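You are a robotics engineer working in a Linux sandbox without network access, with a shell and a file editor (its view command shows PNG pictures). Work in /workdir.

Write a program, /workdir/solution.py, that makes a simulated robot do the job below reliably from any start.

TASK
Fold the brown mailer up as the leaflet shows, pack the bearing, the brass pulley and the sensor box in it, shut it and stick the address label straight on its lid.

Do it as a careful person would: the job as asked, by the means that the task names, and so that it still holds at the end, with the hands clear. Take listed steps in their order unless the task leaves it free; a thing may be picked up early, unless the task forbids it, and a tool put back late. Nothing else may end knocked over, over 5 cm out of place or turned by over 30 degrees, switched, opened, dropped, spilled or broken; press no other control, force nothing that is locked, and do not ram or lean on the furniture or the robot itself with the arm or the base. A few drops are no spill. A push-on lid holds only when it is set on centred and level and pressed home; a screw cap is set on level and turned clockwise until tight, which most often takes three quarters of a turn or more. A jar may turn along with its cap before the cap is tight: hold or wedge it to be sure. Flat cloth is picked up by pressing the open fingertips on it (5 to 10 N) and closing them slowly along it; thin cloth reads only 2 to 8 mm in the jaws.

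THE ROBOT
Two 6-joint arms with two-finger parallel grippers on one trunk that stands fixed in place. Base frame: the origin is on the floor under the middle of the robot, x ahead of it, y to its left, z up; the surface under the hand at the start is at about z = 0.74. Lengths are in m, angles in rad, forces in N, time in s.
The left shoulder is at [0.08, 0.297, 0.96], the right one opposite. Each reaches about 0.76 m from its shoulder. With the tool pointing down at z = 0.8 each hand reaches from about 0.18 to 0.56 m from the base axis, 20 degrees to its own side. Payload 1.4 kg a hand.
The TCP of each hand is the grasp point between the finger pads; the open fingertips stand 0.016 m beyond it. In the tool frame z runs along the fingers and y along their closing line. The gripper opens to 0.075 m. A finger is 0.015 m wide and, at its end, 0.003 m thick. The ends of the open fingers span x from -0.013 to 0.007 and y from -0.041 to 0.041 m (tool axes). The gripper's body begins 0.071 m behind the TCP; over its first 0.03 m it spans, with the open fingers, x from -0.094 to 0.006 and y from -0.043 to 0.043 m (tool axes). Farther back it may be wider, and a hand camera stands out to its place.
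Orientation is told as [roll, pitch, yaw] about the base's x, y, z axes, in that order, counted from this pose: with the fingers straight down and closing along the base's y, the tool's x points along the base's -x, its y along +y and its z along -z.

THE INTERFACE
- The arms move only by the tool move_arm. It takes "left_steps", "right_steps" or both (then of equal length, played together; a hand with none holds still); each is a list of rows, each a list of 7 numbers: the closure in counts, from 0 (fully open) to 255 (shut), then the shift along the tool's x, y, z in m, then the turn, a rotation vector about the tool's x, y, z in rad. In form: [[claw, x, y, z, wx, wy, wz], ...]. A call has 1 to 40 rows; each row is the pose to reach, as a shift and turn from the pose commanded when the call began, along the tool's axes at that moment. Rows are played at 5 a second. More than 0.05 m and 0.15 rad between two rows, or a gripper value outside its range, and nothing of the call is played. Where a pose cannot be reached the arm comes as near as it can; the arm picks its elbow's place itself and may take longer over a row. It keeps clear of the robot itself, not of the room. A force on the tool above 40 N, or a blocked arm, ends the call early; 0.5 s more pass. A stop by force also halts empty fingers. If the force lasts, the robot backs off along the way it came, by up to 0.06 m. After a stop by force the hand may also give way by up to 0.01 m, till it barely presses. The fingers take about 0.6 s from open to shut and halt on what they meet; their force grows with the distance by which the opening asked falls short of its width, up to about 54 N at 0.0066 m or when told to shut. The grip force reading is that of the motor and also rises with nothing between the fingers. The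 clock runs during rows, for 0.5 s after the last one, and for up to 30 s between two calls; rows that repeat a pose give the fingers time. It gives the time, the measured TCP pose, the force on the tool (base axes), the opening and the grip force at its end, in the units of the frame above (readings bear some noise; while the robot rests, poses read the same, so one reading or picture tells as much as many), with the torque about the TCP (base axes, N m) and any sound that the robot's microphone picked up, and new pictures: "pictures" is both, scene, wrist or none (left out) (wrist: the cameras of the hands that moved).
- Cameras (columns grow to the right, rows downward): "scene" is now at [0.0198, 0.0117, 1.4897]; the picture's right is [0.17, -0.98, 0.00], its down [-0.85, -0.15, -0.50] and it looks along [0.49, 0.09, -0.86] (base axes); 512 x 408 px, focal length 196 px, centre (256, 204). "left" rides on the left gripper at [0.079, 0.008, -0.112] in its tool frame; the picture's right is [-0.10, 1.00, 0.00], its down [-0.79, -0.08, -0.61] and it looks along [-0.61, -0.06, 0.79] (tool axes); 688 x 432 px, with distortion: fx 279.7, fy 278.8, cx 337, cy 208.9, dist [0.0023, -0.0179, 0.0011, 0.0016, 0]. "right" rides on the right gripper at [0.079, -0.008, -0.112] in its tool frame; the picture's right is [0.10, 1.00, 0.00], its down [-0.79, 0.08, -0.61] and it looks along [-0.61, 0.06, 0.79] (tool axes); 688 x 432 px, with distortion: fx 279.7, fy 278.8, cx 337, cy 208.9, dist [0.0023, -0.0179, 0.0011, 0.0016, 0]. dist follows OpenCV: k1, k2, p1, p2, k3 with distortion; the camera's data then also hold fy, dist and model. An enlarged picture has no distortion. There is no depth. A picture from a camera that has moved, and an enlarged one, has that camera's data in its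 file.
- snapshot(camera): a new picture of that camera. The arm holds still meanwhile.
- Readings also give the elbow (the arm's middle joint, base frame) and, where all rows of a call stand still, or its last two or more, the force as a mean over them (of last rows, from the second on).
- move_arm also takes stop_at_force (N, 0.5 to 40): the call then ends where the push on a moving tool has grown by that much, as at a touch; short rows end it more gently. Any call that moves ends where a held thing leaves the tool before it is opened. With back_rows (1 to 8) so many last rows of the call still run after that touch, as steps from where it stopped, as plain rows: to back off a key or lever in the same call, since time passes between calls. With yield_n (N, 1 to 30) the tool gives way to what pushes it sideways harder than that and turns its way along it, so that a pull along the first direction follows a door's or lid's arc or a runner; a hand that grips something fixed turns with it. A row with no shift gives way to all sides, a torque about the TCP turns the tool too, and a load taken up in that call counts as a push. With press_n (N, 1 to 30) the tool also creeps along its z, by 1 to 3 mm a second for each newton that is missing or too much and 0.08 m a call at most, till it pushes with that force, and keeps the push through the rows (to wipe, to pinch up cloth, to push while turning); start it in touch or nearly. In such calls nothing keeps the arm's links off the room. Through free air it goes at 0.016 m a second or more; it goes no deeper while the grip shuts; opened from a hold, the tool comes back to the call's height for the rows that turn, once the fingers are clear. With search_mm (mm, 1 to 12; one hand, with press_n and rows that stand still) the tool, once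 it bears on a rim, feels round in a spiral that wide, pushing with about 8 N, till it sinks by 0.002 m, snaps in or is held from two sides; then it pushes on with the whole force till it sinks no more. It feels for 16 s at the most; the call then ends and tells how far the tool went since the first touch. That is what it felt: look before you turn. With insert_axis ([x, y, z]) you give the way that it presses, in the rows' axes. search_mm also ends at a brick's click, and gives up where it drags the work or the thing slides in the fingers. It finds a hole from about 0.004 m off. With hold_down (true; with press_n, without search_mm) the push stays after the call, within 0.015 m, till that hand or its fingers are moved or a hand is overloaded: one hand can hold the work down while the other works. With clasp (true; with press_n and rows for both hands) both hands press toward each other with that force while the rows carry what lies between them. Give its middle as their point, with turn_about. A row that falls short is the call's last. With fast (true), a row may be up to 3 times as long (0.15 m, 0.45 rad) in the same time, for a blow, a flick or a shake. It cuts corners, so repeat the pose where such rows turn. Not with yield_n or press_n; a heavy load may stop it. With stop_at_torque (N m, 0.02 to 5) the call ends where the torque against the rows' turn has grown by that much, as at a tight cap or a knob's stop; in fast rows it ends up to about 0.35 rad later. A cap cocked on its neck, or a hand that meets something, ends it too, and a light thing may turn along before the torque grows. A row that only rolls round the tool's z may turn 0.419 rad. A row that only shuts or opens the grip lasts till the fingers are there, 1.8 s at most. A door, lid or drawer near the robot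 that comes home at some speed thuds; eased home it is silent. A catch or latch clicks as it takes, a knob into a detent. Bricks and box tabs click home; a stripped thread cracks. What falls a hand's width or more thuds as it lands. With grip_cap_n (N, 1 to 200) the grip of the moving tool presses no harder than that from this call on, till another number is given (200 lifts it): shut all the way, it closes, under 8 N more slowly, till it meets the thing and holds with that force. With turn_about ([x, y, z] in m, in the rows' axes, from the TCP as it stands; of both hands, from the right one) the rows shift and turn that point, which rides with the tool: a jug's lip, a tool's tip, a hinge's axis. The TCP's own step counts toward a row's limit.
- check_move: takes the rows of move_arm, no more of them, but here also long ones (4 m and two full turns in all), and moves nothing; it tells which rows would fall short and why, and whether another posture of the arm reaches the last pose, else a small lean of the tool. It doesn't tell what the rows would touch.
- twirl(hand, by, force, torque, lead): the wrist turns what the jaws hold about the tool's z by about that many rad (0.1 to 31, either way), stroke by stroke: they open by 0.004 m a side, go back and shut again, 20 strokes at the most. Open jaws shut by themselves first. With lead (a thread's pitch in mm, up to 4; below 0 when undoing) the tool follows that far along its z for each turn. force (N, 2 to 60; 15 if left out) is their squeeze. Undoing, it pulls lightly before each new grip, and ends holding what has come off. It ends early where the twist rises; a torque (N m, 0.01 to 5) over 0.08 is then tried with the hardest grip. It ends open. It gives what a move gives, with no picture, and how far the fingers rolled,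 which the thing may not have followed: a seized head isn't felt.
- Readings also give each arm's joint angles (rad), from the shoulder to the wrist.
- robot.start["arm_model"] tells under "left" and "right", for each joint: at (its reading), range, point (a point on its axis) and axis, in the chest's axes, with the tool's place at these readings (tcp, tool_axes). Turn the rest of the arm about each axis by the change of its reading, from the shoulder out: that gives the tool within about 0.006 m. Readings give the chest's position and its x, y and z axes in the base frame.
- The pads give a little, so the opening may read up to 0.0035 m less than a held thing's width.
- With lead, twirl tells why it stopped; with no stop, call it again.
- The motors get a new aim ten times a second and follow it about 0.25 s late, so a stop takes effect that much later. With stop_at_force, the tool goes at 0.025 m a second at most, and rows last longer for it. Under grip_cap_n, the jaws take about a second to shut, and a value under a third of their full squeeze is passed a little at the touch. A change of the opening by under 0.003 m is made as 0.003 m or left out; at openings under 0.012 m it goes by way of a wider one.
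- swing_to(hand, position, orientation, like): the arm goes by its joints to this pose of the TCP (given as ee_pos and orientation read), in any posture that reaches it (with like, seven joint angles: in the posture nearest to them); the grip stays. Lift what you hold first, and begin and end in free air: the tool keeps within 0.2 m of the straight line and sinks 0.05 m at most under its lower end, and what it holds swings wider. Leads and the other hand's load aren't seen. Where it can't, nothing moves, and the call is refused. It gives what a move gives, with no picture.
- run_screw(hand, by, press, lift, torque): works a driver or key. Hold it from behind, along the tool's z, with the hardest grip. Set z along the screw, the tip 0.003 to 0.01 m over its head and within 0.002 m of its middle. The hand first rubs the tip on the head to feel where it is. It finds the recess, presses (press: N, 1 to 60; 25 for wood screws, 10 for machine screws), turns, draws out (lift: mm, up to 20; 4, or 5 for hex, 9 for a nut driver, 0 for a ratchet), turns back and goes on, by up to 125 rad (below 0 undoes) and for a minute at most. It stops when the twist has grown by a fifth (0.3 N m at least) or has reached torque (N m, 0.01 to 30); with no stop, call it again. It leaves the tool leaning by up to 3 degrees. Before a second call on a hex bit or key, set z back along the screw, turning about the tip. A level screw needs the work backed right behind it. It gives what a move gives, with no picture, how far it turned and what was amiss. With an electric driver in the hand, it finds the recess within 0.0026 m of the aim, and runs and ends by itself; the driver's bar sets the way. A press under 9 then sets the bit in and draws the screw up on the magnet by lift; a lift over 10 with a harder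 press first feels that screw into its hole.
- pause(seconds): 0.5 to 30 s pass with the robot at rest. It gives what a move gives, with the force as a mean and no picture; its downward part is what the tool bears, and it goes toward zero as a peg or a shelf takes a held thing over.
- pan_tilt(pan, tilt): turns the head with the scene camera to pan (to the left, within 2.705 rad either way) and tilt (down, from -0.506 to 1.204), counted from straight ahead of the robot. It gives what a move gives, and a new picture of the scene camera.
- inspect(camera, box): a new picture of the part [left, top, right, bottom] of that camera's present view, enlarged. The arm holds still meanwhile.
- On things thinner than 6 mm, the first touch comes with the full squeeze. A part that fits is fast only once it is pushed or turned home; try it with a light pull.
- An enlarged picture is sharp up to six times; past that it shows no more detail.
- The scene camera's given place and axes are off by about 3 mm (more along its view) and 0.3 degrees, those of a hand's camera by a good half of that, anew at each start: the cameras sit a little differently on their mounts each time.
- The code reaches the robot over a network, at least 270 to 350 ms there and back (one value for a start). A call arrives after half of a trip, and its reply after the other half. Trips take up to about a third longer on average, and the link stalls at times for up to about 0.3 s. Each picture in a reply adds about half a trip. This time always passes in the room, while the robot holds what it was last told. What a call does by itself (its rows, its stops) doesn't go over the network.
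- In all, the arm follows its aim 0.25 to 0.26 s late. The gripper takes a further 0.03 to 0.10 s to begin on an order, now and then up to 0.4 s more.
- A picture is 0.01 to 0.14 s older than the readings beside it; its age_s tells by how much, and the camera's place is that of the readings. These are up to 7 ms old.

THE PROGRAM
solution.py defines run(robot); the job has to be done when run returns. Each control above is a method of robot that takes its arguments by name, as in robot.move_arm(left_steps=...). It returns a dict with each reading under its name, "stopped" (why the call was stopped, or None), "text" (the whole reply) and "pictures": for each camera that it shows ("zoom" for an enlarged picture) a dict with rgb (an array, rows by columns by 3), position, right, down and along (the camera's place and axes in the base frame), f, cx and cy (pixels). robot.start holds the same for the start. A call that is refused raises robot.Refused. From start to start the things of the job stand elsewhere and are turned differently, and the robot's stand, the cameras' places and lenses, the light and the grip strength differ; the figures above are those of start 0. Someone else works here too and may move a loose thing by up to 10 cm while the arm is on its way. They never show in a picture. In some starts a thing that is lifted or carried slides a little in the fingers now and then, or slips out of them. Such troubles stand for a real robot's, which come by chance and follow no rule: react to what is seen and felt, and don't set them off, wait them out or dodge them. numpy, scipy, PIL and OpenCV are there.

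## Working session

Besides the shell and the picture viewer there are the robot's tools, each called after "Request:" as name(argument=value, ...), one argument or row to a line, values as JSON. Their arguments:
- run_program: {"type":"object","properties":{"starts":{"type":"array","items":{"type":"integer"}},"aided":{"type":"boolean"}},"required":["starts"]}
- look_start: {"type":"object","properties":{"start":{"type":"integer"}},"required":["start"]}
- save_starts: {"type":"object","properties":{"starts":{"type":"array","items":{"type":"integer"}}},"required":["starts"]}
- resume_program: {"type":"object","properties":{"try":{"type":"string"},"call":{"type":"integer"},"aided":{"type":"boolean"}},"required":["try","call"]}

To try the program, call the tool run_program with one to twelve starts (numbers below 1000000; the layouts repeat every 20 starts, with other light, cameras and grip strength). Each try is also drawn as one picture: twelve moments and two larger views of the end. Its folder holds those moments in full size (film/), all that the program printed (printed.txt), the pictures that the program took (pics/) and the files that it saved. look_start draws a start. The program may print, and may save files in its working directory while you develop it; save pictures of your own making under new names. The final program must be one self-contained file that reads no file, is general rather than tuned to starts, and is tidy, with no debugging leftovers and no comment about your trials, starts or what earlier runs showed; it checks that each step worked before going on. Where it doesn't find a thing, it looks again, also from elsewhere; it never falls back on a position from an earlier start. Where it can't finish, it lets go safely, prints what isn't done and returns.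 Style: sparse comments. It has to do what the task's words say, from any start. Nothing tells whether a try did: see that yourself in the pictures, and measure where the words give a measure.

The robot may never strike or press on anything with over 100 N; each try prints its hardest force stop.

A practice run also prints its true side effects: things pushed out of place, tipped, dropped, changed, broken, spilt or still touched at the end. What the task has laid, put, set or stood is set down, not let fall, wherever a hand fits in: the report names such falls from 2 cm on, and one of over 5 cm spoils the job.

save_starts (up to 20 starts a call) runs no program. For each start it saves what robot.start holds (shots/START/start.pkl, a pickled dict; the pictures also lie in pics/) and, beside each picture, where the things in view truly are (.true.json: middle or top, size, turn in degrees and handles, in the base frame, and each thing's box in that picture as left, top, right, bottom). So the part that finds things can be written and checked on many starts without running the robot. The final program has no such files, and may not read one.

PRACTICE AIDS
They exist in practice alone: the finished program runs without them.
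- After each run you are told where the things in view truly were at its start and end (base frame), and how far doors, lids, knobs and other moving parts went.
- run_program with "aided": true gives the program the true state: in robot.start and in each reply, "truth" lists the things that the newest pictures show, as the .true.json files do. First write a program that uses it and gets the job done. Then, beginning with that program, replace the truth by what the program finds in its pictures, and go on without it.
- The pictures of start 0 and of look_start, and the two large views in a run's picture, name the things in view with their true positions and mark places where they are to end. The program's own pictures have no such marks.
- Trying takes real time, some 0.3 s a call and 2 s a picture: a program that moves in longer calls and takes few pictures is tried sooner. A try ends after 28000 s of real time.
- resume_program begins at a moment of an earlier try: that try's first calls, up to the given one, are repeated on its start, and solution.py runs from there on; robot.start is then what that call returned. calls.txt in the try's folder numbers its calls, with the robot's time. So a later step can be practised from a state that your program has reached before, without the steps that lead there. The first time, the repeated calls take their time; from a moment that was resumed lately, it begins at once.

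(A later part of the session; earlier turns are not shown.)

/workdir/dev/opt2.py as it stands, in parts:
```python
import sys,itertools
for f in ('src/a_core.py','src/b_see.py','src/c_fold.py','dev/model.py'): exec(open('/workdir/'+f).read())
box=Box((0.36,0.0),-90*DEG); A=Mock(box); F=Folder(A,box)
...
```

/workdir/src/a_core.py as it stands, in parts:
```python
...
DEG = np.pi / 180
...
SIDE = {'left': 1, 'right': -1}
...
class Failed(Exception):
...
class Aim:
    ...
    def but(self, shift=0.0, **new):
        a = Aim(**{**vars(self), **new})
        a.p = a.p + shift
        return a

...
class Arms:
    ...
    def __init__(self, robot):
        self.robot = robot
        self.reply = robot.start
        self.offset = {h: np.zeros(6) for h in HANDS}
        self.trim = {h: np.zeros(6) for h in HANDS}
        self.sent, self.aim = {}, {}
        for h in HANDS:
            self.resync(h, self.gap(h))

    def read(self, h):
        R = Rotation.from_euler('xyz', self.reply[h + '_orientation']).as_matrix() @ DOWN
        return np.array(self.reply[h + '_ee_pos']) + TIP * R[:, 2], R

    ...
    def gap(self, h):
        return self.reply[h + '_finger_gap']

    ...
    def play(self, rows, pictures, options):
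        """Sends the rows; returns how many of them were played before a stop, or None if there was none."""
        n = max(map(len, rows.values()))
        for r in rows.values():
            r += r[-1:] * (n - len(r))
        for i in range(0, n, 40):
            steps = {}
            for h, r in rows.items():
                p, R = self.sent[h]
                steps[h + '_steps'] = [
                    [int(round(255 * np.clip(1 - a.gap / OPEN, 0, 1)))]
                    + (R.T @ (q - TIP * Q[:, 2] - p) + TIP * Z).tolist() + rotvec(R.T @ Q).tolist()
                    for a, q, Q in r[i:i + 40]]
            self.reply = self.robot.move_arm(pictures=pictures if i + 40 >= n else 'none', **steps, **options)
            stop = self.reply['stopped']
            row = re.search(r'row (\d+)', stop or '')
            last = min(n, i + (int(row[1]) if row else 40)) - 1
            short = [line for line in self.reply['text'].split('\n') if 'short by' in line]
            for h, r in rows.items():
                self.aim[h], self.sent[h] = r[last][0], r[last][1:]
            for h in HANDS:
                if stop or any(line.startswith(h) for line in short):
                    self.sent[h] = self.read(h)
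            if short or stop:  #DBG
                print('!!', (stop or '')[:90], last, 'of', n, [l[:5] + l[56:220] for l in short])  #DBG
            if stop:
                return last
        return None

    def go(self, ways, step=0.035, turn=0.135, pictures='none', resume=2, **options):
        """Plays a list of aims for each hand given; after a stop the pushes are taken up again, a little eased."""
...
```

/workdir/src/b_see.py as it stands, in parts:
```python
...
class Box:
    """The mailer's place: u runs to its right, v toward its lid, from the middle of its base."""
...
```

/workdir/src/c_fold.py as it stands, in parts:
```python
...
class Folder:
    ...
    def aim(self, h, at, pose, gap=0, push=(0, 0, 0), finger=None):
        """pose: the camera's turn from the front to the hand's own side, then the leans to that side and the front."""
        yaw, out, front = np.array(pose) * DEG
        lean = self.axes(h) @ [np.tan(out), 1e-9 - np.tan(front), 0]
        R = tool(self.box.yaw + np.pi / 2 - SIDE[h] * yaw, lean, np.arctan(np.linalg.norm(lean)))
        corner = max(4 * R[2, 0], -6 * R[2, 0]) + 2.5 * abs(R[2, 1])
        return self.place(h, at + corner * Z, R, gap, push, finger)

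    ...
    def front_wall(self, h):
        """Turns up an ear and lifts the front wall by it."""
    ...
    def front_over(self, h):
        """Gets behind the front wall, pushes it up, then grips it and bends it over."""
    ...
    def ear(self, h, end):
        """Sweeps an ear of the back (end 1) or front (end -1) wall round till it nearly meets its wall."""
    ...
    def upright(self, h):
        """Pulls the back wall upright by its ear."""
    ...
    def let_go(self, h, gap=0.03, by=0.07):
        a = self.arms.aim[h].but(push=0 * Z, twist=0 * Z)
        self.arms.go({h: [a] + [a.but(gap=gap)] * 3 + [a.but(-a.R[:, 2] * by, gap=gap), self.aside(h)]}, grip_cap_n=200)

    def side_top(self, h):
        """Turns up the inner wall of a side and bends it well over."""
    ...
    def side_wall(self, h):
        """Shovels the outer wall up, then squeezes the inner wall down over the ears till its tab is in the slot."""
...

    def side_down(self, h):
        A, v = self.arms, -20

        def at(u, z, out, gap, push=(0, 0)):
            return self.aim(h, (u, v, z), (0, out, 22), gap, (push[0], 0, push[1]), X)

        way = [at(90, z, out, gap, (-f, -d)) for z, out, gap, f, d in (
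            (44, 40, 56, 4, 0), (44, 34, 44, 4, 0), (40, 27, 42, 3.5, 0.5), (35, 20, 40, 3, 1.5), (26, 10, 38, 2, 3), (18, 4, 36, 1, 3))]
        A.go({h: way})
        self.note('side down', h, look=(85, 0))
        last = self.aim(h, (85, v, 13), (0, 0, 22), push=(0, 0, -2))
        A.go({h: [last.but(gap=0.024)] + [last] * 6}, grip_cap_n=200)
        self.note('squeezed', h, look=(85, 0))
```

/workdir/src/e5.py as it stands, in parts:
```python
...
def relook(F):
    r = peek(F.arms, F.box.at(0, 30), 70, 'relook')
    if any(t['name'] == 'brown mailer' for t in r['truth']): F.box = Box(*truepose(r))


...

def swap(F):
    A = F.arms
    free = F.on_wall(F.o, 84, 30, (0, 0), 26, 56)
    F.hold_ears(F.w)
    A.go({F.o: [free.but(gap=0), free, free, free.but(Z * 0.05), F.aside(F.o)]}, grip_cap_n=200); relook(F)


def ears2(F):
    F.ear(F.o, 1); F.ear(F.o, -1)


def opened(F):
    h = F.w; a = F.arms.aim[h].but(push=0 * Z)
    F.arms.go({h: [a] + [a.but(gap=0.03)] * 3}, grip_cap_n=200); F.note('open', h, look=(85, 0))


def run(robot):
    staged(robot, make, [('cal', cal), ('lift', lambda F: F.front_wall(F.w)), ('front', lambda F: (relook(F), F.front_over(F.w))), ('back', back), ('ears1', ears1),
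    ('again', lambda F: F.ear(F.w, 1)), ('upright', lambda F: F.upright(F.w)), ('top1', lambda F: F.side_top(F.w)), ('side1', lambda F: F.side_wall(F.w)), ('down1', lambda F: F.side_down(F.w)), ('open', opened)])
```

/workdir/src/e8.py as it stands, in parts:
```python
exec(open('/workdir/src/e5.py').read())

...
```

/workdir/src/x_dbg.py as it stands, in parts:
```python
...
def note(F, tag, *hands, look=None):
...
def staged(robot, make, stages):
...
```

```bash
cd /workdir && python3 - <<'EOF'
s=open('src/c_fold.py').read()
i=s.index('    def side_down(self, h):')
s=s[:i]+'''    def side_down(self, h):
        """Squeezes the inner wall down over the ears, then drags it lower till its tab clicks into the slot."""
        A, v = self.arms, -20

        def at(u, z, out, gap, push=(0, 0)):
            return self.aim(h, (u, v, z), (0, out, 22), gap, (push[0], 0, push[1]), X)

        A.go({h: [at(90, z, out, gap, (-f, -d)) for z, out, gap, f, d in (
            (44, 40, 56, 4, 0), (44, 34, 44, 4, 0), (40, 27, 42, 3.5, 0.5), (35, 20, 40, 3, 1.5), (26, 10, 38, 2, 3), (18, 4, 36, 1, 3))]
            + [self.on_side(h, 24, 0, 15)] + [self.on_side(h, 0, 0, 15)] * 5}, grip_cap_n=200)
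        self.note('squeezed', h, look=(85, 0))
        for attempt in range(4):
            A.go({h: [self.on_side(h, 30)] * 3 + [self.on_side(h)] * 7}, grip_cap_n=25 + 8 * attempt)
            self.note('again', h)
            if A.gap(h) > 0.012:
                continue
            for roll, down in ((6, 12), (10, 16), (13, 18)):
                a = self.on_side(h, 0, down, 24, -roll).but(twist=SIDE[h] * self.box.v * roll / 14)
                A.go({h: [a] * 3})
                self.note('rolled', h, look=(85, 0))
                if 'click' in A.reply['text']:
                    break
            latched = 'click' in A.reply['text']
            A.go({h: [a.but(push=a.push / 2)] + [a.but(push=0 * Z, twist=0 * Z, gap=0.03)] * 3 + [self.on_side(h, 30)]})
            if latched:
                return
        raise Failed('a side wall does not latch')

    def on_side(self, h, gap=0, down=0, z=26, out=0):
        return self.aim(h, (85 - out / 4, -20, z), (0, out, 22), gap, (0, 0, -down))

    def hold_side(self, h, box=None):
        """Grips a finished side wall, slides the mailer to a new place and presses it down there."""
        self.arms.go({h: [self.on_side(h, 30, out=2)] + [self.on_side(h, out=2)] * 5}, grip_cap_n=200)
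        self.box = box or self.box
        self.arms.go({h: [self.on_side(h, out=2)] * 2 + [self.on_side(h, 0, f, out=2) for f in (4, 12)]}, step=0.02)
'''
open('src/c_fold.py','w').write(s)
s=open('src/e5.py').read()
i=s.index('def swap(F):')
s=s[:i]+'''def swap(F):
    A = F.arms
    F.let_go(F.o); relook(F)
    F.hold_side(F.w, Box((0.405, -0.01), -90 * DEG)); relook(F)


def ears2(F):
    F.ear(F.o, 1); F.ear(F.o, -1)


STAGES = [('cal', cal), ('lift', lambda F: F.front_wall(F.w)), ('front', lambda F: (relook(F), F.front_over(F.w))), ('back', back), ('ears1', ears1),
    ('again', lambda F: F.ear(F.w, 1)), ('upright', lambda F: F.upright(F.w)), ('top1', lambda F: F.side_top(F.w)), ('side1', lambda F: F.side_wall(F.w)), ('down1', lambda F: F.side_down(F.w)),
    ('swap', swap), ('ears2', ears2), ('top2', lambda F: (relook(F), F.side_top(F.o))), ('side2', lambda F: F.side_wall(F.o)), ('down2', lambda F: F.side_down(F.o))]


def run(robot):
    staged(robot, make, STAGES)
'''
open('src/e5.py','w').write(s)
EOF
./mk e5; cat dev/fake.py | head -50
```

```text
-99.0 tilt 0
Traceback (most recent call last):
  File "/workdir/solution.py", line 855, in staged
    staged_(robot, make, stages)
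    ~~~~~~~^^^^^^^^^^^^^^^^^^^^^
  File "/workdir/solution.py", line 884, in staged_
    fn(F)
    ~~^^^
  File "/workdir/solution.py", line 951, in <lambda>
    ('again', lambda F: F.ear(F.w, 1)), ('upright', lambda F: F.upright(F.w)), ('top1', lambda F: F.side_top(F.w)), ('side1', lambda F: F.side_wall(F.w)), ('down1', lambda F: F.side_down(F.w)),
                                                                                                                                                                               ~~~~~~~~~~~^^^^^
  File "/workdir/solution.py", line 737, in side_down
    raise Failed('a side wall does not latch')
<run_path>.Failed: a side wall does not latch


import pickle,sys,os,runpy,numpy as np,json
from scipy.spatial.transform import Rotation as Rot
D=np.diag([-1.,1,-1])
class Fake:
    class Refused(Exception): pass
    def __init__(s,n):
        s.start=pickle.load(open(f'/workdir/shots/{n}/start.pkl','rb')); s.r=dict(s.start)
        T={}
        for c in ('scene','left','right'):
            for t in json.load(open(f'/workdir/shots/{n}/pics/000_{c}.true.json'))['things']: T.setdefault(t['name'],t)
        s.start['truth']=s.r['truth']=list(T.values()); s.r['text']=''; s.r['stopped']=None
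        s.r['pictures']=dict(s.r['pictures'],zoom=s.r['pictures']['scene'])
    def out(s,t): s.r=dict(s.r,time_s=s.r['time_s']+t); return s.r
    def move_arm(s,**k):
        n=0; s.r=dict(s.r)
        for h in('left','right'):
            rows=k.get(h+'_steps')
            if not rows: continue
            json.dumps(rows); n=len(rows); assert n<=40; a=np.vstack([np.zeros(7),rows]); assert np.isfinite(a).all()
            assert np.linalg.norm(np.diff(a[:,1:4],axis=0),axis=1).max()<=0.05
            R=Rot.from_euler('xyz',s.r[h+'_orientation']).as_matrix()@D
            s.r[h+'_ee_pos']=(s.r[h+'_ee_pos']+R@a[-1,1:4]).tolist()
            s.r[h+'_orientation']=Rot.from_matrix(R@Rot.from_rotvec(a[-1,4:]).as_matrix()@D).as_euler('xyz').tolist()
            s.r[h+'_finger_gap']=0.075*(1-a[-1,0]/255)
        return s.out(n/5+0.9)
    def swing_to(s,hand,position,orientation,**k):
        s.r=dict(s.r); s.r[hand+'_ee_pos']=position; s.r[hand+'_orientation']=orientation; return s.out(2)
    def __getattr__(s,name): return lambda **k: s.out(0.5)
os.makedirs('/tmp/fake_start1',exist_ok=True); os.chdir('/tmp/fake_start1')
out=sys.stdout
runpy.run_path('/workdir/solution.py')['run'](Fake(int(sys.argv[1]) if len(sys.argv)>1 else 1))
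sys.stdout.flush(); t=open('log.txt').read()
print(t[t.index('File')-50:] if 'File "' in t else 'smoke ok: '+[l for l in t.split('\n') if l][-1],file=out)
```

Request:
resume_program(
  try="058_start1",
  call=91,
  aided=true,
)

```text
start 1: the program ran to its end; ended at 331 s after 49 calls; force stops 0; side effects: spares box right side is still touched; spares box right inner is still touched; spares box left side is still touched; spares box left inner is still touched; picture: runs/061_start1/film.png
truly, at the start (base frame, m): brown mailer middle [0.371, -0.027, 0.741], turned -99.0 degrees; bearing middle [0.399, 0.262, 0.749], turned -117.0 degrees; brown mailer inside top [0.375, -0.028, 0.743], turned -99.0 degrees; brass pulley middle [0.486, 0.278, 0.753], turned -111.0 degrees; sensor box middle [0.547, 0.114, 0.753], turned 149.0 degrees; address label middle [0.46, -0.329, 0.815], turned -91.0 degrees; brown mailer right front ear middle [0.278, -0.121, 0.741], turned to -0.0 degrees (shut 90.0, open 0.0); brown mailer right outer wall middle [0.353, -0.141, 0.741], turned to -0.0 degrees (shut 90.0, open 0.0); brown mailer right wall top middle [0.348, -0.17, 0.741], turned to -0.0 degrees (shut 90.0, open 0.0); brown mailer front wall middle [0.294, -0.015, 0.741], turned to 0.0 degrees (shut 90.0, open 0.0); brown mailer right inner wall middle [0.343, -0.199, 0.741], turned to -0.0 degrees (shut 90.0, open 0.0); brown mailer right back ear middle [0.43, -0.145, 0.741], turned to 0.0 degrees (shut 90.0, open 0.0); brown mailer left front ear middle [0.313, 0.091, 0.741], turned to -0.0 degrees (shut 90.0, open 0.0); brown mailer back wall middle [0.448, -0.04, 0.741], turned to -0.0 degrees (shut 90.0, open 0.0); brown mailer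 left inner wall middle [0.399, 0.144, 0.741], turned to -0.0 degrees (shut 90.0, open 0.0); brown mailer left wall top middle [0.394, 0.116, 0.741], turned to -0.0 degrees (shut 90.0, open 0.0)
truly, at the end (base frame, m): brown mailer middle [0.406, -0.016, 0.743], turned -91.0 degrees; brown mailer inside top [0.41, -0.016, 0.744], turned -91.0 degrees; brass pulley middle [0.486, 0.278, 0.753], turned -111.0 degrees; sensor box middle [0.561, 0.112, 0.753], turned 155.0 degrees; address label middle [0.46, -0.329, 0.815], turned -91.0 degrees; brown mailer right front ear middle [0.375, -0.101, 0.767], turned to 89.5 degrees (shut 90.0, open 0.0); brown mailer left front ear middle [0.377, 0.069, 0.77], turned to 89.4 degrees (shut 90.0, open 0.0); brown mailer left wall top middle [0.407, 0.069, 0.798], turned to 81.9 degrees (shut 90.0, open 0.0); brown mailer left inner wall middle [0.407, 0.06, 0.773], turned to 84.2 degrees (shut 90.0, open 0.0); brown mailer left outer wall middle [0.407, 0.072, 0.771], turned to 89.4 degrees (shut 90.0, open 0.0); brown mailer right inner wall middle [0.405, -0.098, 0.769], turned to 94.7 degrees (shut 90.0, open 0.0); brown mailer right outer wall middle [0.405, -0.105, 0.768], turned to 89.7 degrees (shut 90.0, open 0.0); brown mailer right wall top middle [0.405, -0.101, 0.795], turned to 85.8 degrees (shut 90.0, open 0.0); brown mailer left back ear middle [0.437, 0.069, 0.77], turned to 89.4 degrees (shut 90.0, open 0.0); brown mailer right back ear middle [0.435, -0.102, 0.767], turned to 89.5 degrees (shut 90.0, open 0.0); brown mailer front wall middle [0.354, -0.015, 0.769], turned to 88.8 degrees (shut 90.0, open 0.0)
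truly, parts that move: brown mailer right front ear turns from 90 (shut) to 0 (open) degrees: -0 at the start, -0 to 90.3 on the way, 89.5 at the end; brown mailer right outer wall turns from 90 (shut) to 0 (open) degrees: -0 at the start, -0 to 90.5 on the way, 89.7 at the end; brown mailer right wall top turns from 90 (shut) to 0 (open) degrees: -0 at the start, -0 to 98.3 on the way, 85.8 at the end; brown mailer front wall turns from 90 (shut) to 0 (open) degrees: 0 at the start, 0 to 88.8 on the way, 88.8 at the end; brown mailer right inner wall turns from 90 (shut) to 0 (open) degrees: -0 at the start, -0 to 112 on the way, 94.7 at the end; brown mailer right back ear turns from 90 (shut) to 0 (open) degrees: 0 at the start, 0 to 90.4 on the way, 89.5 at the end; brown mailer left front ear turns from 90 (shut) to 0 (open) degrees: -0 at the start, -1.1 to 167.7 on the way, 89.4 at the end; brown mailer back wall turns from 90 (shut) to 0 (open) degrees: -0 at the start, -0 to 91.9 on the way, 88.4 at the end
```

```bash
cd /workdir && ./lg 061
```

```text
## 061_start1
resumed side1 mismatch 0.0004 219.9 219.9
 92 [224] squeezed: r [ 76 -22 22] err [-9 -2 8] gap 19 F [ 2 -2 4]
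 bw=87.4 fw=86 rbe=89 rfe=89 riw=67 rlw=3.9 row=89 rwt=94 | [0.414, 0.03, 0.741] yaw -89.0 tilt 0 (L 88.9)
 95 [228] again: r [ 78 -20 25] err [-7 0 0] gap 18 F [0 0 0]
 96 [232] again: r [ 78 -20 25] err [-7 0 0] gap 17 F [0 0 0]
 97 [235] again: r [ 82 -20 25] err [-3 0 0] gap 9 F [-2 1 1]
 98 [237] rolled: r [ 82 -25 22] err [-5 -5 -1] gap 9 F [ 1 0 13]
 fw=86 lbe=-15 rbe=90 rfe=90 riw=108 rlw=3.9 row=90 rwt=73 | [0.413, 0.03, 0.741] yaw -89.0 tilt 0 (bw 87.1) (L 88.3)
100 [239] rolled: r [ 83 -26 21] err [-5 -6 -3] gap 11 F [ 3 -1 17]
 bw=87.4 fw=86 rbe=90 rfe=90 riw=102 rlw=3.9 row=90 rwt=78 | [0.413, 0.03, 0.741] yaw -89.0 tilt 0 (L 88.3)
102 [242] rolled: r [ 83 -27 20] err [-5 -7 -3] gap 12 F [ 2 -2 18] CLICK
 bw=87.4 fw=86 rbe=90 rfe=90 riw=98 rlw=3.9 row=90 rwt=83 | [0.413, 0.03, 0.741] yaw -89.0 tilt 0 (L 88.3)
== after down1 call 104 real 208
 relook bw=88.3 fw=88 rbe=89 rfe=89 riw=96 rlw=3.9 row=90 rwt=83 | [0.412, 0.028, 0.741] yaw -90.0 tilt 0 (L 88.9)
 relook bw=88.3 fw=88 rbe=89 rfe=89 riw=96 rlw=3.9 row=90 rwt=85 | [0.405, -0.009, 0.743] yaw -90.0 tilt 1 (L 89.4)
== after swap call 110 real 238
111 [260] ear start: l [118 81 27] err [-1 0 4] gap 0 F [ 0 -4 3]
112 [266] ear over: l [50 44 32] err [-2 8 8] gap 0 F [ 2 -2 0]
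 bw=88.4 fw=88 lbe=172 rbe=89 rfe=89 riw=96 row=90 rwt=85 | [0.406, -0.01, 0.744] yaw -90.0 tilt 2 (L 88.9)
114 [270] ear free: l [127 21 72] err [-1 -2 -2] gap 0 F [ 0 0 -3]
 fw=88 lbe=93 rbe=89 rfe=89 riw=96 row=90 rwt=85 | [0.406, -0.011, 0.744] yaw -90.0 tilt 1 (bw 88.3) (L 88.9)
116 [273] ear start: l [119 -78 18] err [-1 0 0] gap 0 F [0 1 1]
117 [277] ear over: l [ 52 -45 18] err [ 0 -11 0] gap 0 F [ 1 1 -1]
 fw=89 lbe=93 lfe=168 rbe=90 rfe=90 riw=95 rlw=3.9 row=90 rwt=85 | [0.405, -0.011, 0.744] yaw -90.0 tilt 2 (bw 88.3) (L 88.9)
119 [279] ear free: l [128 -19 65] err [ 0 0 -3] gap 0 F [ 0 -1 -2]
 fw=89 lbe=93 lfe=90 rbe=89 rfe=89 riw=95 row=90 rwt=85 | [0.405, -0.011, 0.744] yaw -90.0 tilt 1 (bw 88.3)
== after ears2 call 121 real 308
 relook fw=89 lbe=93 lfe=90 rbe=89 rfe=89 riw=95 row=90 rwt=85 | [0.405, -0.011, 0.744] yaw -90.0 tilt 1 (bw 88.3)
124 [291] edge: l [160 -29 11] err [-5 -2 -1] gap 71 F [ 3 0 -1] r [ 84 -24 22] err [ 1 -4 -3] gap 9 F [-1 2 12]
125 [294] top bent: l [ 75 -27 40] err [5 1 0] gap 71 F [2 1 1]
 fw=89 lbe=93 lfe=90 liw=24 lwt=116 rbe=89 rfe=89 riw=96 row=90 rwt=85 | [0.405, -0.012, 0.743] yaw -90.0 tilt 1 (bw 88.3)
127 [296] top free: l [128 -24 90] err [-3 3 -1] gap 70 F [-1 0 -2]
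 fw=89 lfe=90 liw=11 lwt=61 rbe=89 rfe=89 riw=95 row=90 rwt=85 | [0.405, -0.012, 0.743] yaw -90.0 tilt 1 (bw 88.9) (L 88.9)
== after top2 call 129 real 357
131 [307] side up: l [ 55 -27 74] err [-5 -2 3] gap 75 F [ 3 -1 0]
 fw=89 lbe=93 lfe=90 liw=11 low=90 lwt=60 rbe=90 rfe=90 riw=95 row=90 rwt=85 | [0.406, -0.014, 0.744] yaw -91.0 tilt 2 (bw 88.9)
== after side2 call 133 real 389
134 [313] squeezed: l [ 77 -17 26] err [-8 3 10] gap 19 F [ 3 -1 5]
 fw=89 lbe=89 lfe=89 liw=62 low=89 lwt=98 rbe=89 rfe=89 riw=95 row=90 rwt=85 | [0.406, -0.016, 0.742] yaw -91.0 tilt 0 (bw 88.9)
136 [317] again: l [ 78 -17 28] err [-7 3 1] gap 18 F [ 0 1 -1]
137 [320] again: l [ 78 -17 29] err [-7 3 2] gap 18 F [0 0 0]
138 [324] again: l [ 78 -18 30] err [-7 2 3] gap 17 F [ 1 -1 1]
139 [327] again: l [ 79 -18 30] err [-6 2 3] gap 16 F [1 0 3]
Traceback (most recent call last):
 File "solution.py", line 855, in staged
 staged_(robot, make, stages)
 ~~~~~~~^^^^^^^^^^^^^^^^^^^^^
 File "solution.py", line 884, in staged_
 fn(F)
 ~~^^^
 File "solution.py", line 952, in <lambda>
 ('swap', swap), ('ears2', ears2), ('top2', lambda F: (relook(F), F.side_top(F.o))), ('side2', lambda F: F.side_wall(F.o)), ('down2', lambda F: F.side_down(F.o))]
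 ~~~~~~~~~~~^^^^^
 File "solution.py", line 737, in side_down
 raise Failed('a side wall does not latch')
<run_path>.Failed: a side wall does not latch
```

```bash
cd /workdir && python3 - <<'EOF'
s=open('src/c_fold.py').read()
i=s.index('        A.go({h: [at(90, z, out, gap, (-f, -d))')
s=s[:i]+'''        A.go({h: [at(90, z, out, gap, (-f, -d)) for z, out, gap, f, d in (
            (44, 40, 56, 4, 0), (44, 34, 44, 4, 0), (40, 27, 42, 3.5, 0.5), (35, 20, 40, 3, 1.5), (26, 10, 38, 2, 3), (18, 2, 36, 1, 3))]})
        A.clicked = False
        for attempt in range(4):
            A.go({h: [self.on_side(h, 30, 0, 19, -10)] * 2 + [self.on_side(h, 0, 0, 19, -10)] * 5
                  + [self.on_side(h, 0, 0, 19, out) for out in (-4, 3, 3, 0, 0)]}, grip_cap_n=200)
            self.note('squeezed', h, look=(85, 0))
            if A.gap(h) < 0.012:
                way = [self.on_side(h, 0, 4 + roll / 2 + 2 * attempt, 19, -roll).but(twist=SIDE[h] * self.box.v * roll / 8.5)
                       for roll in (4, 8, 12, 15, 15, 15)]
                A.go({h: way})
                self.note('rolled', h, look=(85, 0))
                A.go({h: [way[-1].but(gap=0.012), way[2].but(gap=0.02), self.on_side(h, 30, 0, 19, -8), self.on_side(h, 30)]})
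                if A.clicked:
                    return
        raise Failed('a side wall does not latch')

    def on_side(self, h, gap=0, down=0, z=26, out=0):
        return self.aim(h, (85 - out / 2, -20, z), (0, out, 22), gap, (0, 0, -down))

    def hold_side(self, h, box=None):
        """Grips a finished side wall, slides the mailer to a new place and presses it down there."""
        self.arms.go({h: [self.on_side(h, 30)] + [self.on_side(h)] * 5}, grip_cap_n=200)
        self.box = box or self.box
        way = [self.on_side(h, 0, f).but(twist=SIDE[h] * self.box.v * f / 30) for f in (0, 0, 4, 12)]
        self.arms.go({h: way}, step=0.02)
'''
open('src/c_fold.py','w').write(s)
s=open('src/a_core.py').read()
s=s.replace("""            stop = self.reply['stopped']
""","""            stop = self.reply['stopped']
            self.clicked |= 'click' in self.reply['text']
""").replace("""        self.sent, self.aim = {}, {}
""","""        self.sent, self.aim = {}, {}
        self.clicked = False
""")
open('src/a_core.py','w').write(s)
s=open('dev/fake.py').read()
s=s.replace("s.r['text']=''","s.r['text']='click'")
open('dev/fake.py','w').write(s)
EOF
./mk e5; grep -n -i "click" runs/061_start1/*.txt | head -5 | cut -c1-300
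```

```text
smoke ok: == after down2 call 159 real 9
runs/061_start1/log.txt:11:102 [242] rolled: r [ 83 -27  20] err [-5 -7 -3] gap 12 F [ 2 -2 18] CLICK
```

Request:
resume_program(
  try="061_start1",
  call=133,
  aided=true,
)

```text
start 1: the program ran to its end; ended at 325 s after 8 calls; force stops 0; side effects: spares box right side is still touched; spares box right inner is still touched; picture: runs/062_start1/film.png
truly, at the start (base frame, m): brown mailer middle [0.371, -0.027, 0.741], turned -99.0 degrees; bearing middle [0.399, 0.262, 0.749], turned -117.0 degrees; brown mailer inside top [0.375, -0.028, 0.743], turned -99.0 degrees; brass pulley middle [0.486, 0.278, 0.753], turned -111.0 degrees; sensor box middle [0.547, 0.114, 0.753], turned 149.0 degrees; address label middle [0.46, -0.329, 0.815], turned -91.0 degrees; brown mailer right front ear middle [0.278, -0.121, 0.741], turned to -0.0 degrees (shut 90.0, open 0.0); brown mailer right outer wall middle [0.353, -0.141, 0.741], turned to -0.0 degrees (shut 90.0, open 0.0); brown mailer right wall top middle [0.348, -0.17, 0.741], turned to -0.0 degrees (shut 90.0, open 0.0); brown mailer front wall middle [0.294, -0.015, 0.741], turned to 0.0 degrees (shut 90.0, open 0.0); brown mailer right inner wall middle [0.343, -0.199, 0.741], turned to -0.0 degrees (shut 90.0, open 0.0); brown mailer right back ear middle [0.43, -0.145, 0.741], turned to 0.0 degrees (shut 90.0, open 0.0); brown mailer left front ear middle [0.313, 0.091, 0.741], turned to -0.0 degrees (shut 90.0, open 0.0); brown mailer back wall middle [0.448, -0.04, 0.741], turned to -0.0 degrees (shut 90.0, open 0.0); brown mailer left inner wall middle [0.399, 0.144, 0.741], turned to -0.0 degrees (shut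 90.0, open 0.0); brown mailer left wall top middle [0.394, 0.116, 0.741], turned to -0.0 degrees (shut 90.0, open 0.0)
truly, at the end (base frame, m): brown mailer middle [0.404, -0.015, 0.743], turned -89.0 degrees; bearing middle [0.399, 0.262, 0.749], turned -117.0 degrees; brown mailer inside top [0.408, -0.015, 0.745], turned -89.0 degrees; sensor box middle [0.561, 0.112, 0.753], turned 155.0 degrees; address label middle [0.46, -0.329, 0.815], turned -91.0 degrees; brown mailer right front ear middle [0.375, -0.101, 0.767], turned to 89.4 degrees (shut 90.0, open 0.0); brown mailer left front ear middle [0.373, 0.069, 0.77], turned to 89.4 degrees (shut 90.0, open 0.0); brown mailer left inner wall middle [0.403, 0.066, 0.772], turned to 94.7 degrees (shut 90.0, open 0.0); brown mailer left outer wall middle [0.402, 0.073, 0.771], turned to 89.5 degrees (shut 90.0, open 0.0); brown mailer left wall top middle [0.402, 0.069, 0.798], turned to 84.5 degrees (shut 90.0, open 0.0); brown mailer right inner wall middle [0.404, -0.097, 0.769], turned to 93.2 degrees (shut 90.0, open 0.0); brown mailer right outer wall middle [0.405, -0.104, 0.768], turned to 89.5 degrees (shut 90.0, open 0.0); brown mailer right wall top middle [0.404, -0.101, 0.795], turned to 87.3 degrees (shut 90.0, open 0.0); brown mailer left back ear middle [0.432, 0.07, 0.77], turned to 89.4 degrees (shut 90.0, open 0.0); brown mailer right back ear middle [0.434, -0.1, 0.767], turned to 89.4 degrees (shut 90.0, open 0.0); brown mailer front wall middle [0.352, -0.016, 0.769], turned to 89.0 degrees (shut 90.0, open 0.0)
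truly, parts that move: brown mailer right front ear turns from 90 (shut) to 0 (open) degrees: -0 at the start, -0 to 90.3 on the way, 89.4 at the end; brown mailer right outer wall turns from 90 (shut) to 0 (open) degrees: -0 at the start, -0 to 90.5 on the way, 89.5 at the end; brown mailer right wall top turns from 90 (shut) to 0 (open) degrees: -0 at the start, -0 to 94.7 on the way, 87.3 at the end; brown mailer front wall turns from 90 (shut) to 0 (open) degrees: 0 at the start, 0 to 89 on the way, 89 at the end; brown mailer right inner wall turns from 90 (shut) to 0 (open) degrees: -0 at the start, -0 to 112 on the way, 93.2 at the end; brown mailer right back ear turns from 90 (shut) to 0 (open) degrees: 0 at the start, 0 to 90.4 on the way, 89.4 at the end; brown mailer left front ear turns from 90 (shut) to 0 (open) degrees: -0 at the start, -1.1 to 167.7 on the way, 89.4 at the end; brown mailer back wall turns from 90 (shut) to 0 (open) degrees: -0 at the start, -0 to 88.4 on the way, 88.4 at the end
```

```bash
cd /workdir && ./lg 062; cat dev/chk.py; cat dev/opt2.py; cat dev/model.py
```

```text
## 062_start1
resumed side2 mismatch 0.0003 309.2 309.2
135 [316] squeezed: l [ 81 -18 24] err [-4 2 4] gap 8 F [ 0 -1 1]
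 fw=88 lbe=90 lfe=90 liw=118 low=90 lwt=62 rbe=89 rfe=89 riw=96 row=90 rwt=85 | [0.406, -0.017, 0.742] yaw -91.0 tilt 0 (bw 88.3)
138 [319] rolled: l [ 85 -19 26] err [-7 1 6] gap 12 F [ 3 -4 14]
 fw=88 lbe=90 lfe=90 liw=104 low=90 lwt=76 rbe=89 rfe=89 riw=95 row=90 rwt=85 | [0.407, -0.017, 0.743] yaw -91.0 tilt 1 (bw 88.3)
== after down2 call 140 real 312
import sys
for f in ('src/a_core.py','src/b_see.py','src/c_fold.py','dev/model.py'): exec(open('/workdir/'+f).read())
x,y,yaw=map(float,sys.argv[2:5]) if len(sys.argv)>2 else (0.371,-0.027,-99)
box=Box((x,y),yaw*DEG); A=Mock(box); F=Folder(A,box); F.w='right'; F.o='left'
F.note=lambda t,*a,**k:print(t)
F.touched=lambda h:None
exec(open('/workdir/src/e6.py').read().split('\n',1)[1]) 
exec(sys.argv[1])
print(A.rows_n/5)
import sys,itertools
for f in ('src/a_core.py','src/b_see.py','src/c_fold.py','dev/model.py'): exec(open('/workdir/'+f).read())
box=Box((0.36,0.0),-90*DEG); A=Mock(box); F=Folder(A,box)
def clear(a,b,ang={}):
    pa,pb=hand_parts('right',a),hand_parts('left',b); m=(9,)
    for k,V in pa.items():
        P=hull_points(V,0.015)
        for k2,V2 in pb.items():
            if np.linalg.norm(V.mean(0)-V2.mean(0))<0.24: m=min(m,(sdist(V2,P),k,k2))
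    return m
_C={}
def boxclear(h,a,ang,skip=()):
    key=(tuple(F.box.centre),F.box.yaw,tuple(sorted(ang.items())))
    if key not in _C: _C[key]={k:v for k,v in panels(F.box,ang).items() if v[:,2].max()>TABLE+0.003}
    pan=_C[key]; m=(9,)
    for k,V in hand_parts(h,a).items():
        if k in('fore','link'): continue
        if k[:2]!='f0': m=min(m,(V[:,2].min()-TABLE,k,'table'))
        E=ConvexHull(V).equations; lo,hi=V.min(0)-0.035,V.max(0)+0.035
        for pn,P in pan.items():
            if pn in skip: continue
            P=P[((P>lo)&(P<hi)).all(1)]
            if len(P): m=min(m,((P@E[:,:3].T+E[:,3]).max(1).min(),k,pn))
    return m
def reach(h,a): return min(inverse(h,*A.command(h,a))[1],inverse(h,a.p,a.R)[1])
def fmt(m): return '%d %s/%s'%(m[0]*1000,*m[1:]) if len(m)>1 else '-'
def xmin(h,a):
    allp=np.vstack(list(hand_parts(h,a).values())); return allp[allp[:,2]<0.87][:,0].min()
exec(sys.argv[1])
"""Offline clearance checker."""
from scipy.spatial import ConvexHull
def _box(x,y,h): return [(a,b,c) for a in x for b in y for c in h]
def _cyl(c,axis,r,l0,l1,n=10):
    axis=unit(axis); e=unit(np.cross(axis,[0.3,0.5,0.8])); f=np.cross(axis,e)
    return np.array([np.array(c)+axis*l+r*(e*np.cos(t)+f*np.sin(t)) for l in (l0,l1) for t in np.linspace(0,2*np.pi,n,endpoint=False)])
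def hand_parts(h,a):
    g=a.gap*500; parts={}
    for s in (-1,1):
        L=[((-4,6),2.5,0),((-27,6),6.5,26),((-63,8),20,60),((-94,9),25,69),((-94,9),25,76)]
        for k in range(4):
            parts['f%d%+d'%(k,s)]=sum([_box(x,(s*g,s*(g+t)),(hh,)) for x,t,hh in L[k:k+2]],[])
    parts['body']=_box((-94,6),(-43,43),(76,98))
    parts['motor']=_cyl((-44,0,0),(0,0,1),29,98,210)
    parts['cam']=_box((68,97),(-14,14),(114,142))
    parts['stalk']=_box((-20,70),(-4,4),(120,130))
    out={k:a.p+(np.array(v,float)*[1,1,-1]*MM)@a.R.T for k,v in parts.items()}
    q=inverse(h,a.p,a.R)[0]; _,_,P,ax=forward(h,q)
    out['j5']=_cyl(P[4],ax[4],0.033,-0.04,0.085)
    out['link']=_cyl(P[3],P[4]-P[3],0.04,-0.03,0.09)
    out['fore']=_cyl(P[2],P[3]-P[2],0.045,0,0.25)
    return out
def hull_points(V,step=0.006):
    H=ConvexHull(V); out=[V]
    for s in H.simplices:
        for i in range(3):
            a,b=V[s[i]],V[s[(i+1)%3]]; n=int(np.linalg.norm(b-a)/step)
            if n: out.append(a+(b-a)*np.linspace(0,1,n+2)[1:-1,None])
    return np.vstack(out)
def sdist(V,P):
    E=ConvexHull(V).equations
    return (P@E[:,:3].T+E[:,3]).max(1).min()
def fill(poly,step=3.0):
    poly=np.array(poly,np.float32); lo,hi=poly.min(0),poly.max(0)
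    G=[(x,y) for x in np.arange(lo[0],hi[0],step*1.5) for y in np.arange(lo[1],hi[1],step*1.5) if cv2.pointPolygonTest(poly,(float(x),float(y)),False)>=0]
    for a,b in zip(poly,np.roll(poly,-1,0)):
        G+=[a+(b-a)*t for t in np.linspace(0,1,int(np.linalg.norm(b-a)/step)+2)]
    return np.c_[np.array(G),np.full(len(G),1.3)]
def _m(p,su,sv): return [(u*su,v*sv) for u,v in p]
_ear=[(85,55.2),(129.5,55.2),(133.3,59.5),(133.3,87.5),(107.5,102),(85,103.5)]
_wing=[(77,107.5),(80.5,107.5),(92.8,112.9),(100.8,119.5),(110.5,131.5),(122,150.9),(122,183),(77,199)]
def _rect(u0,u1,v0,v1): return [(u0,v0),(u1,v0),(u1,v1),(u0,v1)]
PAN={'front':(None,(0,-51.5),(-1,0),_rect(-86,86,-105.7,-51.5)),'back':(None,(0,51.5),(1,0),_rect(-86,86,51.5,104.5)),
     'lid':('back',(0,104.5),(1,0),_rect(-78,78,104.5,204.5)),'flap':('lid',(0,204.5),(1,0),[(-73,204.5),(73,204.5),(73,235),(58,252),(-58,252),(-73,235)])}
for n,s in (('r',1),('l',-1)):
    PAN[n+'fe']=('front',(85*s,0),(0,-s),_m(_ear,s,-1)); PAN[n+'be']=('back',(85*s,0),(0,-s),_m(_ear,s,1))
    PAN[n+'wing']=('lid',(77*s,0),(0,-s),_m(_wing,s,1))
    PAN[n+'out']=(None,(88.3*s,0),(0,-s),_m(_rect(88.3,141.5,-53.5,53.5),s,1))
    PAN[n+'top']=(n+'out',(141.5*s,0),(0,-s),_m(_rect(141.5,148,-50,50),s,1))
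    PAN[n+'in']=(n+'top',(148*s,0),(0,-s),_m(_rect(148,200.5,-48,48),s,1))
PTS={k:fill(v[3]) for k,v in PAN.items()}
def panels(box,ang):
    out={}
    for k in PAN:
        P=PTS[k]; j=k
        while j:
            par,c,ax,_=PAN[j]; c=np.array([*c,1.3])
            P=(P-c)@rot(np.array([*ax,0])*ang.get(j,0)*DEG).T+c; j=par
        out[k]=box.centre+P@box.R.T*MM
    return out
class Mock(Arms):
    def __init__(self,box):
        self.box=box; self.aim={h:PARK[h] for h in HANDS}; self.ang={}; self.skip=(); self.log=[]; self.rows_n=0
        self.offset={h:np.zeros(6) for h in HANDS}; self.trim={h:np.zeros(6) for h in HANDS}; self.sent={h:self.command(h,PARK[h]) for h in HANDS}
        self.every=2
    def pose(self,h): return self.aim[h].p,self.aim[h].R
    def gap(self,h): return self.aim[h].gap
    def settle(self,*a,**k): pass
    def go(self,ways,step=0.035,turn=0.135,pictures='none',**o):
        rows=self.plan(ways,step,turn); n=max(map(len,rows.values())); self.rows_n+=n+4.5
        pan=panels(self.box,self.ang); res={}
        def rec(key,val,what):
            if val<res.get(key,(9e9,))[0]: res[key]=(val,what)
        for i in range(n):
            for h,r in rows.items():
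                a,q,Q=r[min(i,len(r)-1)]; self.aim[h]=a; self.sent[h]=(q,Q)
                rec(h[0]+' reach',min(inverse(h,q,Q)[1],inverse(h,a.p,a.R)[1])*100,'')
            if i%self.every and i!=n-1: continue
            parts={h:hand_parts(h,self.aim[h]) for h in HANDS}
            for h in rows:
                allp=np.vstack(list(parts[h].values())); low=allp[allp[:,2]<0.87]
                if len(low): rec(h[0]+' x',low[:,0].min()*1000,'')
                for k,V in parts[h].items():
                    if k[:2]!='f0': rec(h[0]+' z',(V[:,2].min()-TABLE)*1000,k)
                    if k in('fore','link'): continue
                    for pn,P in pan.items():
                        if pn in self.skip or P[:,2].max()<TABLE+0.003: continue
                        rec(h[0]+' box',sdist(V,P)*1000,'%s/%s@%d'%(k,pn,i))
            if np.linalg.norm(self.aim['left'].p-self.aim['right'].p)<0.35:
                for k,V in parts['left'].items():
                    P=hull_points(V,0.012)
                    for k2,V2 in parts['right'].items():
                        if np.linalg.norm(V.mean(0)-V2.mean(0))<0.22: rec('hands',sdist(V2,P)*1000,'%s/%s@%d'%(k,k2,i))
        self.log.append('  %2d rows: '%n+' | '.join('%s %d %s'%(k,v[0],v[1]) for k,v in sorted(res.items()) if not(k.endswith(' z') and v[0]>15) and not(k.endswith(' x') and v[0]>200) and not (k.endswith('box') and v[0]>25) and not (k.endswith('reach') and v[0]>50)))
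        print(self.log[-1]); return True
PARK = {h: Aim([0.25, 0.5 * SIDE[h], 0.99], DOWN, OPEN) for h in HANDS}
def outreach(F,h,a,z=0.085):
    allp=np.vstack([hull_points(V,0.02) for k,V in hand_parts(h,a).items() if k not in('fore','link')]); low=allp[allp[:,2]<TABLE+z]
    return ((low-F.box.centre)@F.axes(h))[:,0].max()*1000 if len(low) else 0
_HE={}
def _hulls(gap):
    if gap not in _HE:
        a=Aim(np.zeros(3),np.eye(3),gap); g=gap*500; parts={}
        for s in (-1,1):
            L=[((-4,6),2.5,0),((-27,6),6.5,26),((-63,8),20,60),((-94,9),25,69),((-94,9),25,76)]
            for k in range(4): parts['f%d%+d'%(k,s)]=sum([_box(x,(s*g,s*(g+t)),(hh,)) for x,t,hh in L[k:k+2]],[])
        parts['body']=_box((-94,6),(-43,43),(76,98)); parts['motor']=_cyl((-44,0,0),(0,0,1),29,98,210)
        parts['cam']=_box((68,97),(-14,14),(114,142)); parts['stalk']=_box((-20,70),(-4,4),(120,130))
        V={k:np.array(v,float)*[1,1,-1]*MM for k,v in parts.items()}
        E={k:np.unique(np.round(ConvexHull(v).equations,6),axis=0) for k,v in V.items()}
        names=list(E); idx=np.cumsum([0]+[len(E[k]) for k in names])[:-1]
        _HE[gap]=(names,idx,np.vstack([E[k] for k in names]),np.vstack([hull_points(v,0.015) for k,v in V.items() if k[:2]!='f0']))
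    return _HE[gap]
def cloud(box,angs,skip=(),step=2):
    P=[];L=[]
    for ang in angs:
        for k,v in panels(box,ang).items():
            if k not in skip and v[:,2].max()>TABLE+0.003: P.append(v[::step]); L+=[k]*len(v[::step])
    return np.vstack(P),L
def fast(h,a,cl):
    names,idx,E,pts=_hulls(round(a.gap,3)); P,L=cl
    d=np.maximum.reduceat(((P-a.p)@a.R)@E[:,:3].T+E[:,3],idx,axis=1); i,j=np.unravel_index(d.argmin(),d.shape)
    m=(d[i,j],names[j],L[i])
    _,_,Q,ax=forward(h,inverse(h,a.p,a.R)[0]); t=np.clip((P-Q[4])@ax[4],-0.04,0.085); dj=np.linalg.norm(P-Q[4]-t[:,None]*ax[4],axis=1)-0.033
    m=min(m,(dj.min(),'j5',L[dj.argmin()]))
    W=np.vstack([a.p+pts@a.R.T,_cyl(Q[4],ax[4],0.033,-0.04,0.085)])
    return min(m,(W[:,2].min()-TABLE,'low','table')),W
```

```bash
cd /workdir && cat dev/lay.py | head -40; python3 - <<'EOF'
import json,numpy as np
for n in range(20):
    T={}
    for c in ('scene','left','right'):
        for t in json.load(open(f'/workdir/shots/{n}/pics/000_{c}.true.json'))['things']: T.setdefault(t['name'],t)
    o='%2d'%n
    for k in ('brown mailer','bearing','brass pulley','sensor box'):
        t=T.get(k)
        if t is None: o+=' | none'; continue
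        c=np.array(t['centre'][:2]); d=c-[0.06,0.3]
        o+=' | %s (%.3f,%.3f)'%(k[:6],*c)
        if k!='brown mailer': o+=' r%.2f'%np.hypot(*d)
        if k=='sensor box': o+=' yaw %d rel %d'%(t['yaw'],(t['yaw']-np.degrees(np.arctan2(d[1],d[0]))+90)%180-90)
    print(o)
print(T['sensor box'],T['bearing'],T['brass pulley'],T['address label'])
print([k for k in T if 'mailer' not in k])
EOF
```

```text
import json,sys,pickle
sys.path.insert(0,'dev')
from tools import *
exec(open("dev/vis0.py").read())
tiles=[]
for s in range(20):
    T={}
    for c in ('scene','left','right'):
        for t in json.load(open(f'shots/{s}/pics/000_{c}.true.json'))['things']: T.setdefault(t['name'],t)
    p=loadpic(f'shots/{s}/pics/000_scene')
    res=0.003
    im=rect(p,[0,0,0.74],[0,-1,0],[1,0,0],(-0.66,0.66),(0.1,0.9),res)
    def px(x,y): return (int((-y+0.66)/res),int((0.9-x)/res))
    m=T['brown mailer']; a=np.radians(m['yaw']); R=np.array([[np.cos(a),-np.sin(a)],[np.sin(a),np.cos(a)]])
    P=OUT@R.T+m['centre'][:2]
    cv2.polylines(im,[np.array([px(*q) for q in P])],True,(255,255,0),1)
    row=[s,m['centre'][:2],m['yaw']]
    for n,c in (('bearing',(255,0,0)),('brass pulley',(0,255,0)),('sensor box',(0,255,255)),('address label',(255,0,255))):
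        if n in T:
            cv2.circle(im,px(*T[n]['centre'][:2]),8,c,1); row+=[n[:3],T[n]['centre'][:2]]+([T[n]['yaw']] if n[0] in 'sa' else [])
    for sy in (-.3,.3): cv2.circle(im,px(0.06,sy),int(0.465/res),(255,255,255),1)
    cv2.putText(im,str(s),(5,20),0,0.7,(255,255,0),2)
    print(*row)
    tiles.append(im)
M=np.vstack([np.hstack(tiles[i:i+4]) for i in range(0,20,4)])
Image.fromarray(M).save('/tmp/lay.png')
 0 | brown  (0.318,0.120) | bearin (0.358,0.442) r0.33 | brass  (0.543,0.385) r0.49 | sensor (0.594,0.257) r0.54 yaw -125 rel 59
 1 | brown  (0.371,-0.027) | bearin (0.399,0.262) r0.34 | brass  (0.486,0.278) r0.43 | sensor (0.547,0.114) r0.52 yaw 149 rel -10
 2 | brown  (0.414,0.084) | bearin (0.618,0.146) r0.58 | brass  (0.481,0.240) r0.43 | sensor (0.449,0.342) r0.39 yaw 84 rel 77
 3 | brown  (0.346,0.071) | bearin (0.549,0.307) r0.49 | brass  (0.403,0.308) r0.34 | sensor (0.528,0.426) r0.48 yaw 89 rel 73
 4 | brown  (0.414,0.144) | bearin (0.240,0.222) r0.20 | brass  (0.338,0.364) r0.29 | sensor (0.463,0.383) r0.41 yaw -165 rel 3
 5 | brown  (0.458,-0.097) | bearin (0.674,0.143) r0.63 | brass  (0.557,0.192) r0.51 | sensor (0.469,0.202) r0.42 yaw -81 rel -67
 6 | brown  (0.325,-0.153) | bearin (0.208,0.188) r0.19 | brass  (0.488,0.132) r0.46 | sensor (0.344,0.209) r0.30 yaw -94 rel -76
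 7 | brown  (0.345,-0.092) | bearin (0.296,0.190) r0.26 | brass  (0.367,0.323) r0.31 | sensor (0.546,0.284) r0.49 yaw 143 rel -35
 8 | brown  (0.468,-0.035) | bearin (0.593,0.189) r0.54 | brass  (0.581,0.311) r0.52 | sensor (0.689,0.276) r0.63 yaw -101 rel 81
 9 | brown  (0.269,-0.191) | bearin (0.401,0.040) r0.43 | brass  (0.376,0.170) r0.34 | sensor (0.233,0.256) r0.18 yaw -110 rel 84
10 | brown  (0.374,0.086) | bearin (0.560,0.428) r0.52 | brass  (0.284,0.304) r0.22 | sensor (0.511,0.253) r0.45 yaw -22 rel -16
11 | brown  (0.337,-0.068) | bearin (0.559,0.181) r0.51 | brass  (0.466,0.296) r0.41 | sensor (0.289,0.284) r0.23 yaw -6 rel -2
12 | brown  (0.537,-0.116) | bearin (0.319,0.286) r0.26 | brass  (0.330,0.053) r0.37 | sensor (0.347,0.170) r0.32 yaw 17 rel 41
13 | brown  (0.419,0.065) | bearin (0.544,0.304) r0.48 | brass  (0.537,0.387) r0.48 | sensor (0.458,0.334) r0.40 yaw 86 rel 81
14 | brown  (0.405,0.072) | bearin (0.554,0.196) r0.50 | brass  (0.652,0.130) r0.62 | sensor (0.675,0.307) r0.62 yaw -151 rel 28
15 | brown  (0.376,-0.045) | bearin (0.571,0.165) r0.53 | brass  (0.432,0.278) r0.37 | sensor (0.386,0.443) r0.36 yaw 29 rel 5
16 | brown  (0.447,0.128) | bearin (0.312,0.413) r0.28 | brass  (0.397,0.369) r0.34 | sensor (0.495,0.354) r0.44 yaw -60 rel -67
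17 | brown  (0.459,-0.060) | bearin (0.401,0.122) r0.38 | brass  (0.635,0.004) r0.65 | sensor (0.509,0.178) r0.47 yaw -152 rel 43
18 | brown  (0.463,-0.136) | bearin (0.497,0.151) r0.46 | brass  (0.304,0.092) r0.32 | sensor (0.448,0.278) r0.39 yaw -25 rel -21
19 | brown  (0.434,-0.057) | bearin (0.551,0.275) r0.49 | brass  (0.432,0.259) r0.37 | sensor (0.557,0.128) r0.53 yaw 171 rel 10
{'name': 'sensor box', 'centre': [0.557, 0.128, 0.753], 'size': [0.078, 0.044, 0.026], 'yaw': 171.0, 'tilt': 0, 'foot_top_z': [0.74, 0.766], 'box': [182, 205, 197, 225]} {'name': 'bearing', 'centre': [0.551, 0.275, 0.749], 'size': [0.047, 0.047, 0.018], 'yaw': 12.0, 'tilt': 0, 'foot_top_z': [0.74, 0.758], 'box': [145, 217, 159, 230]} {'name': 'brass pulley', 'centre': [0.432, 0.259, 0.753], 'size': [0.042, 0.042, 0.026], 'yaw': -34.0, 'tilt': 0, 'foot_top_z': [0.74, 0.766], 'box': [148, 244, 162, 257]} {'name': 'address label', 'centre': [0.53, -0.34, 0.815], 'size': [0.052, 0.078, 0.0], 'yaw': -106.0, 'tilt': 0, 'foot_top_z': [0.815, 0.816], 'box': [299, 189, 313, 197]}
['bearing', 'brass pulley', 'sensor box', 'address label']
```

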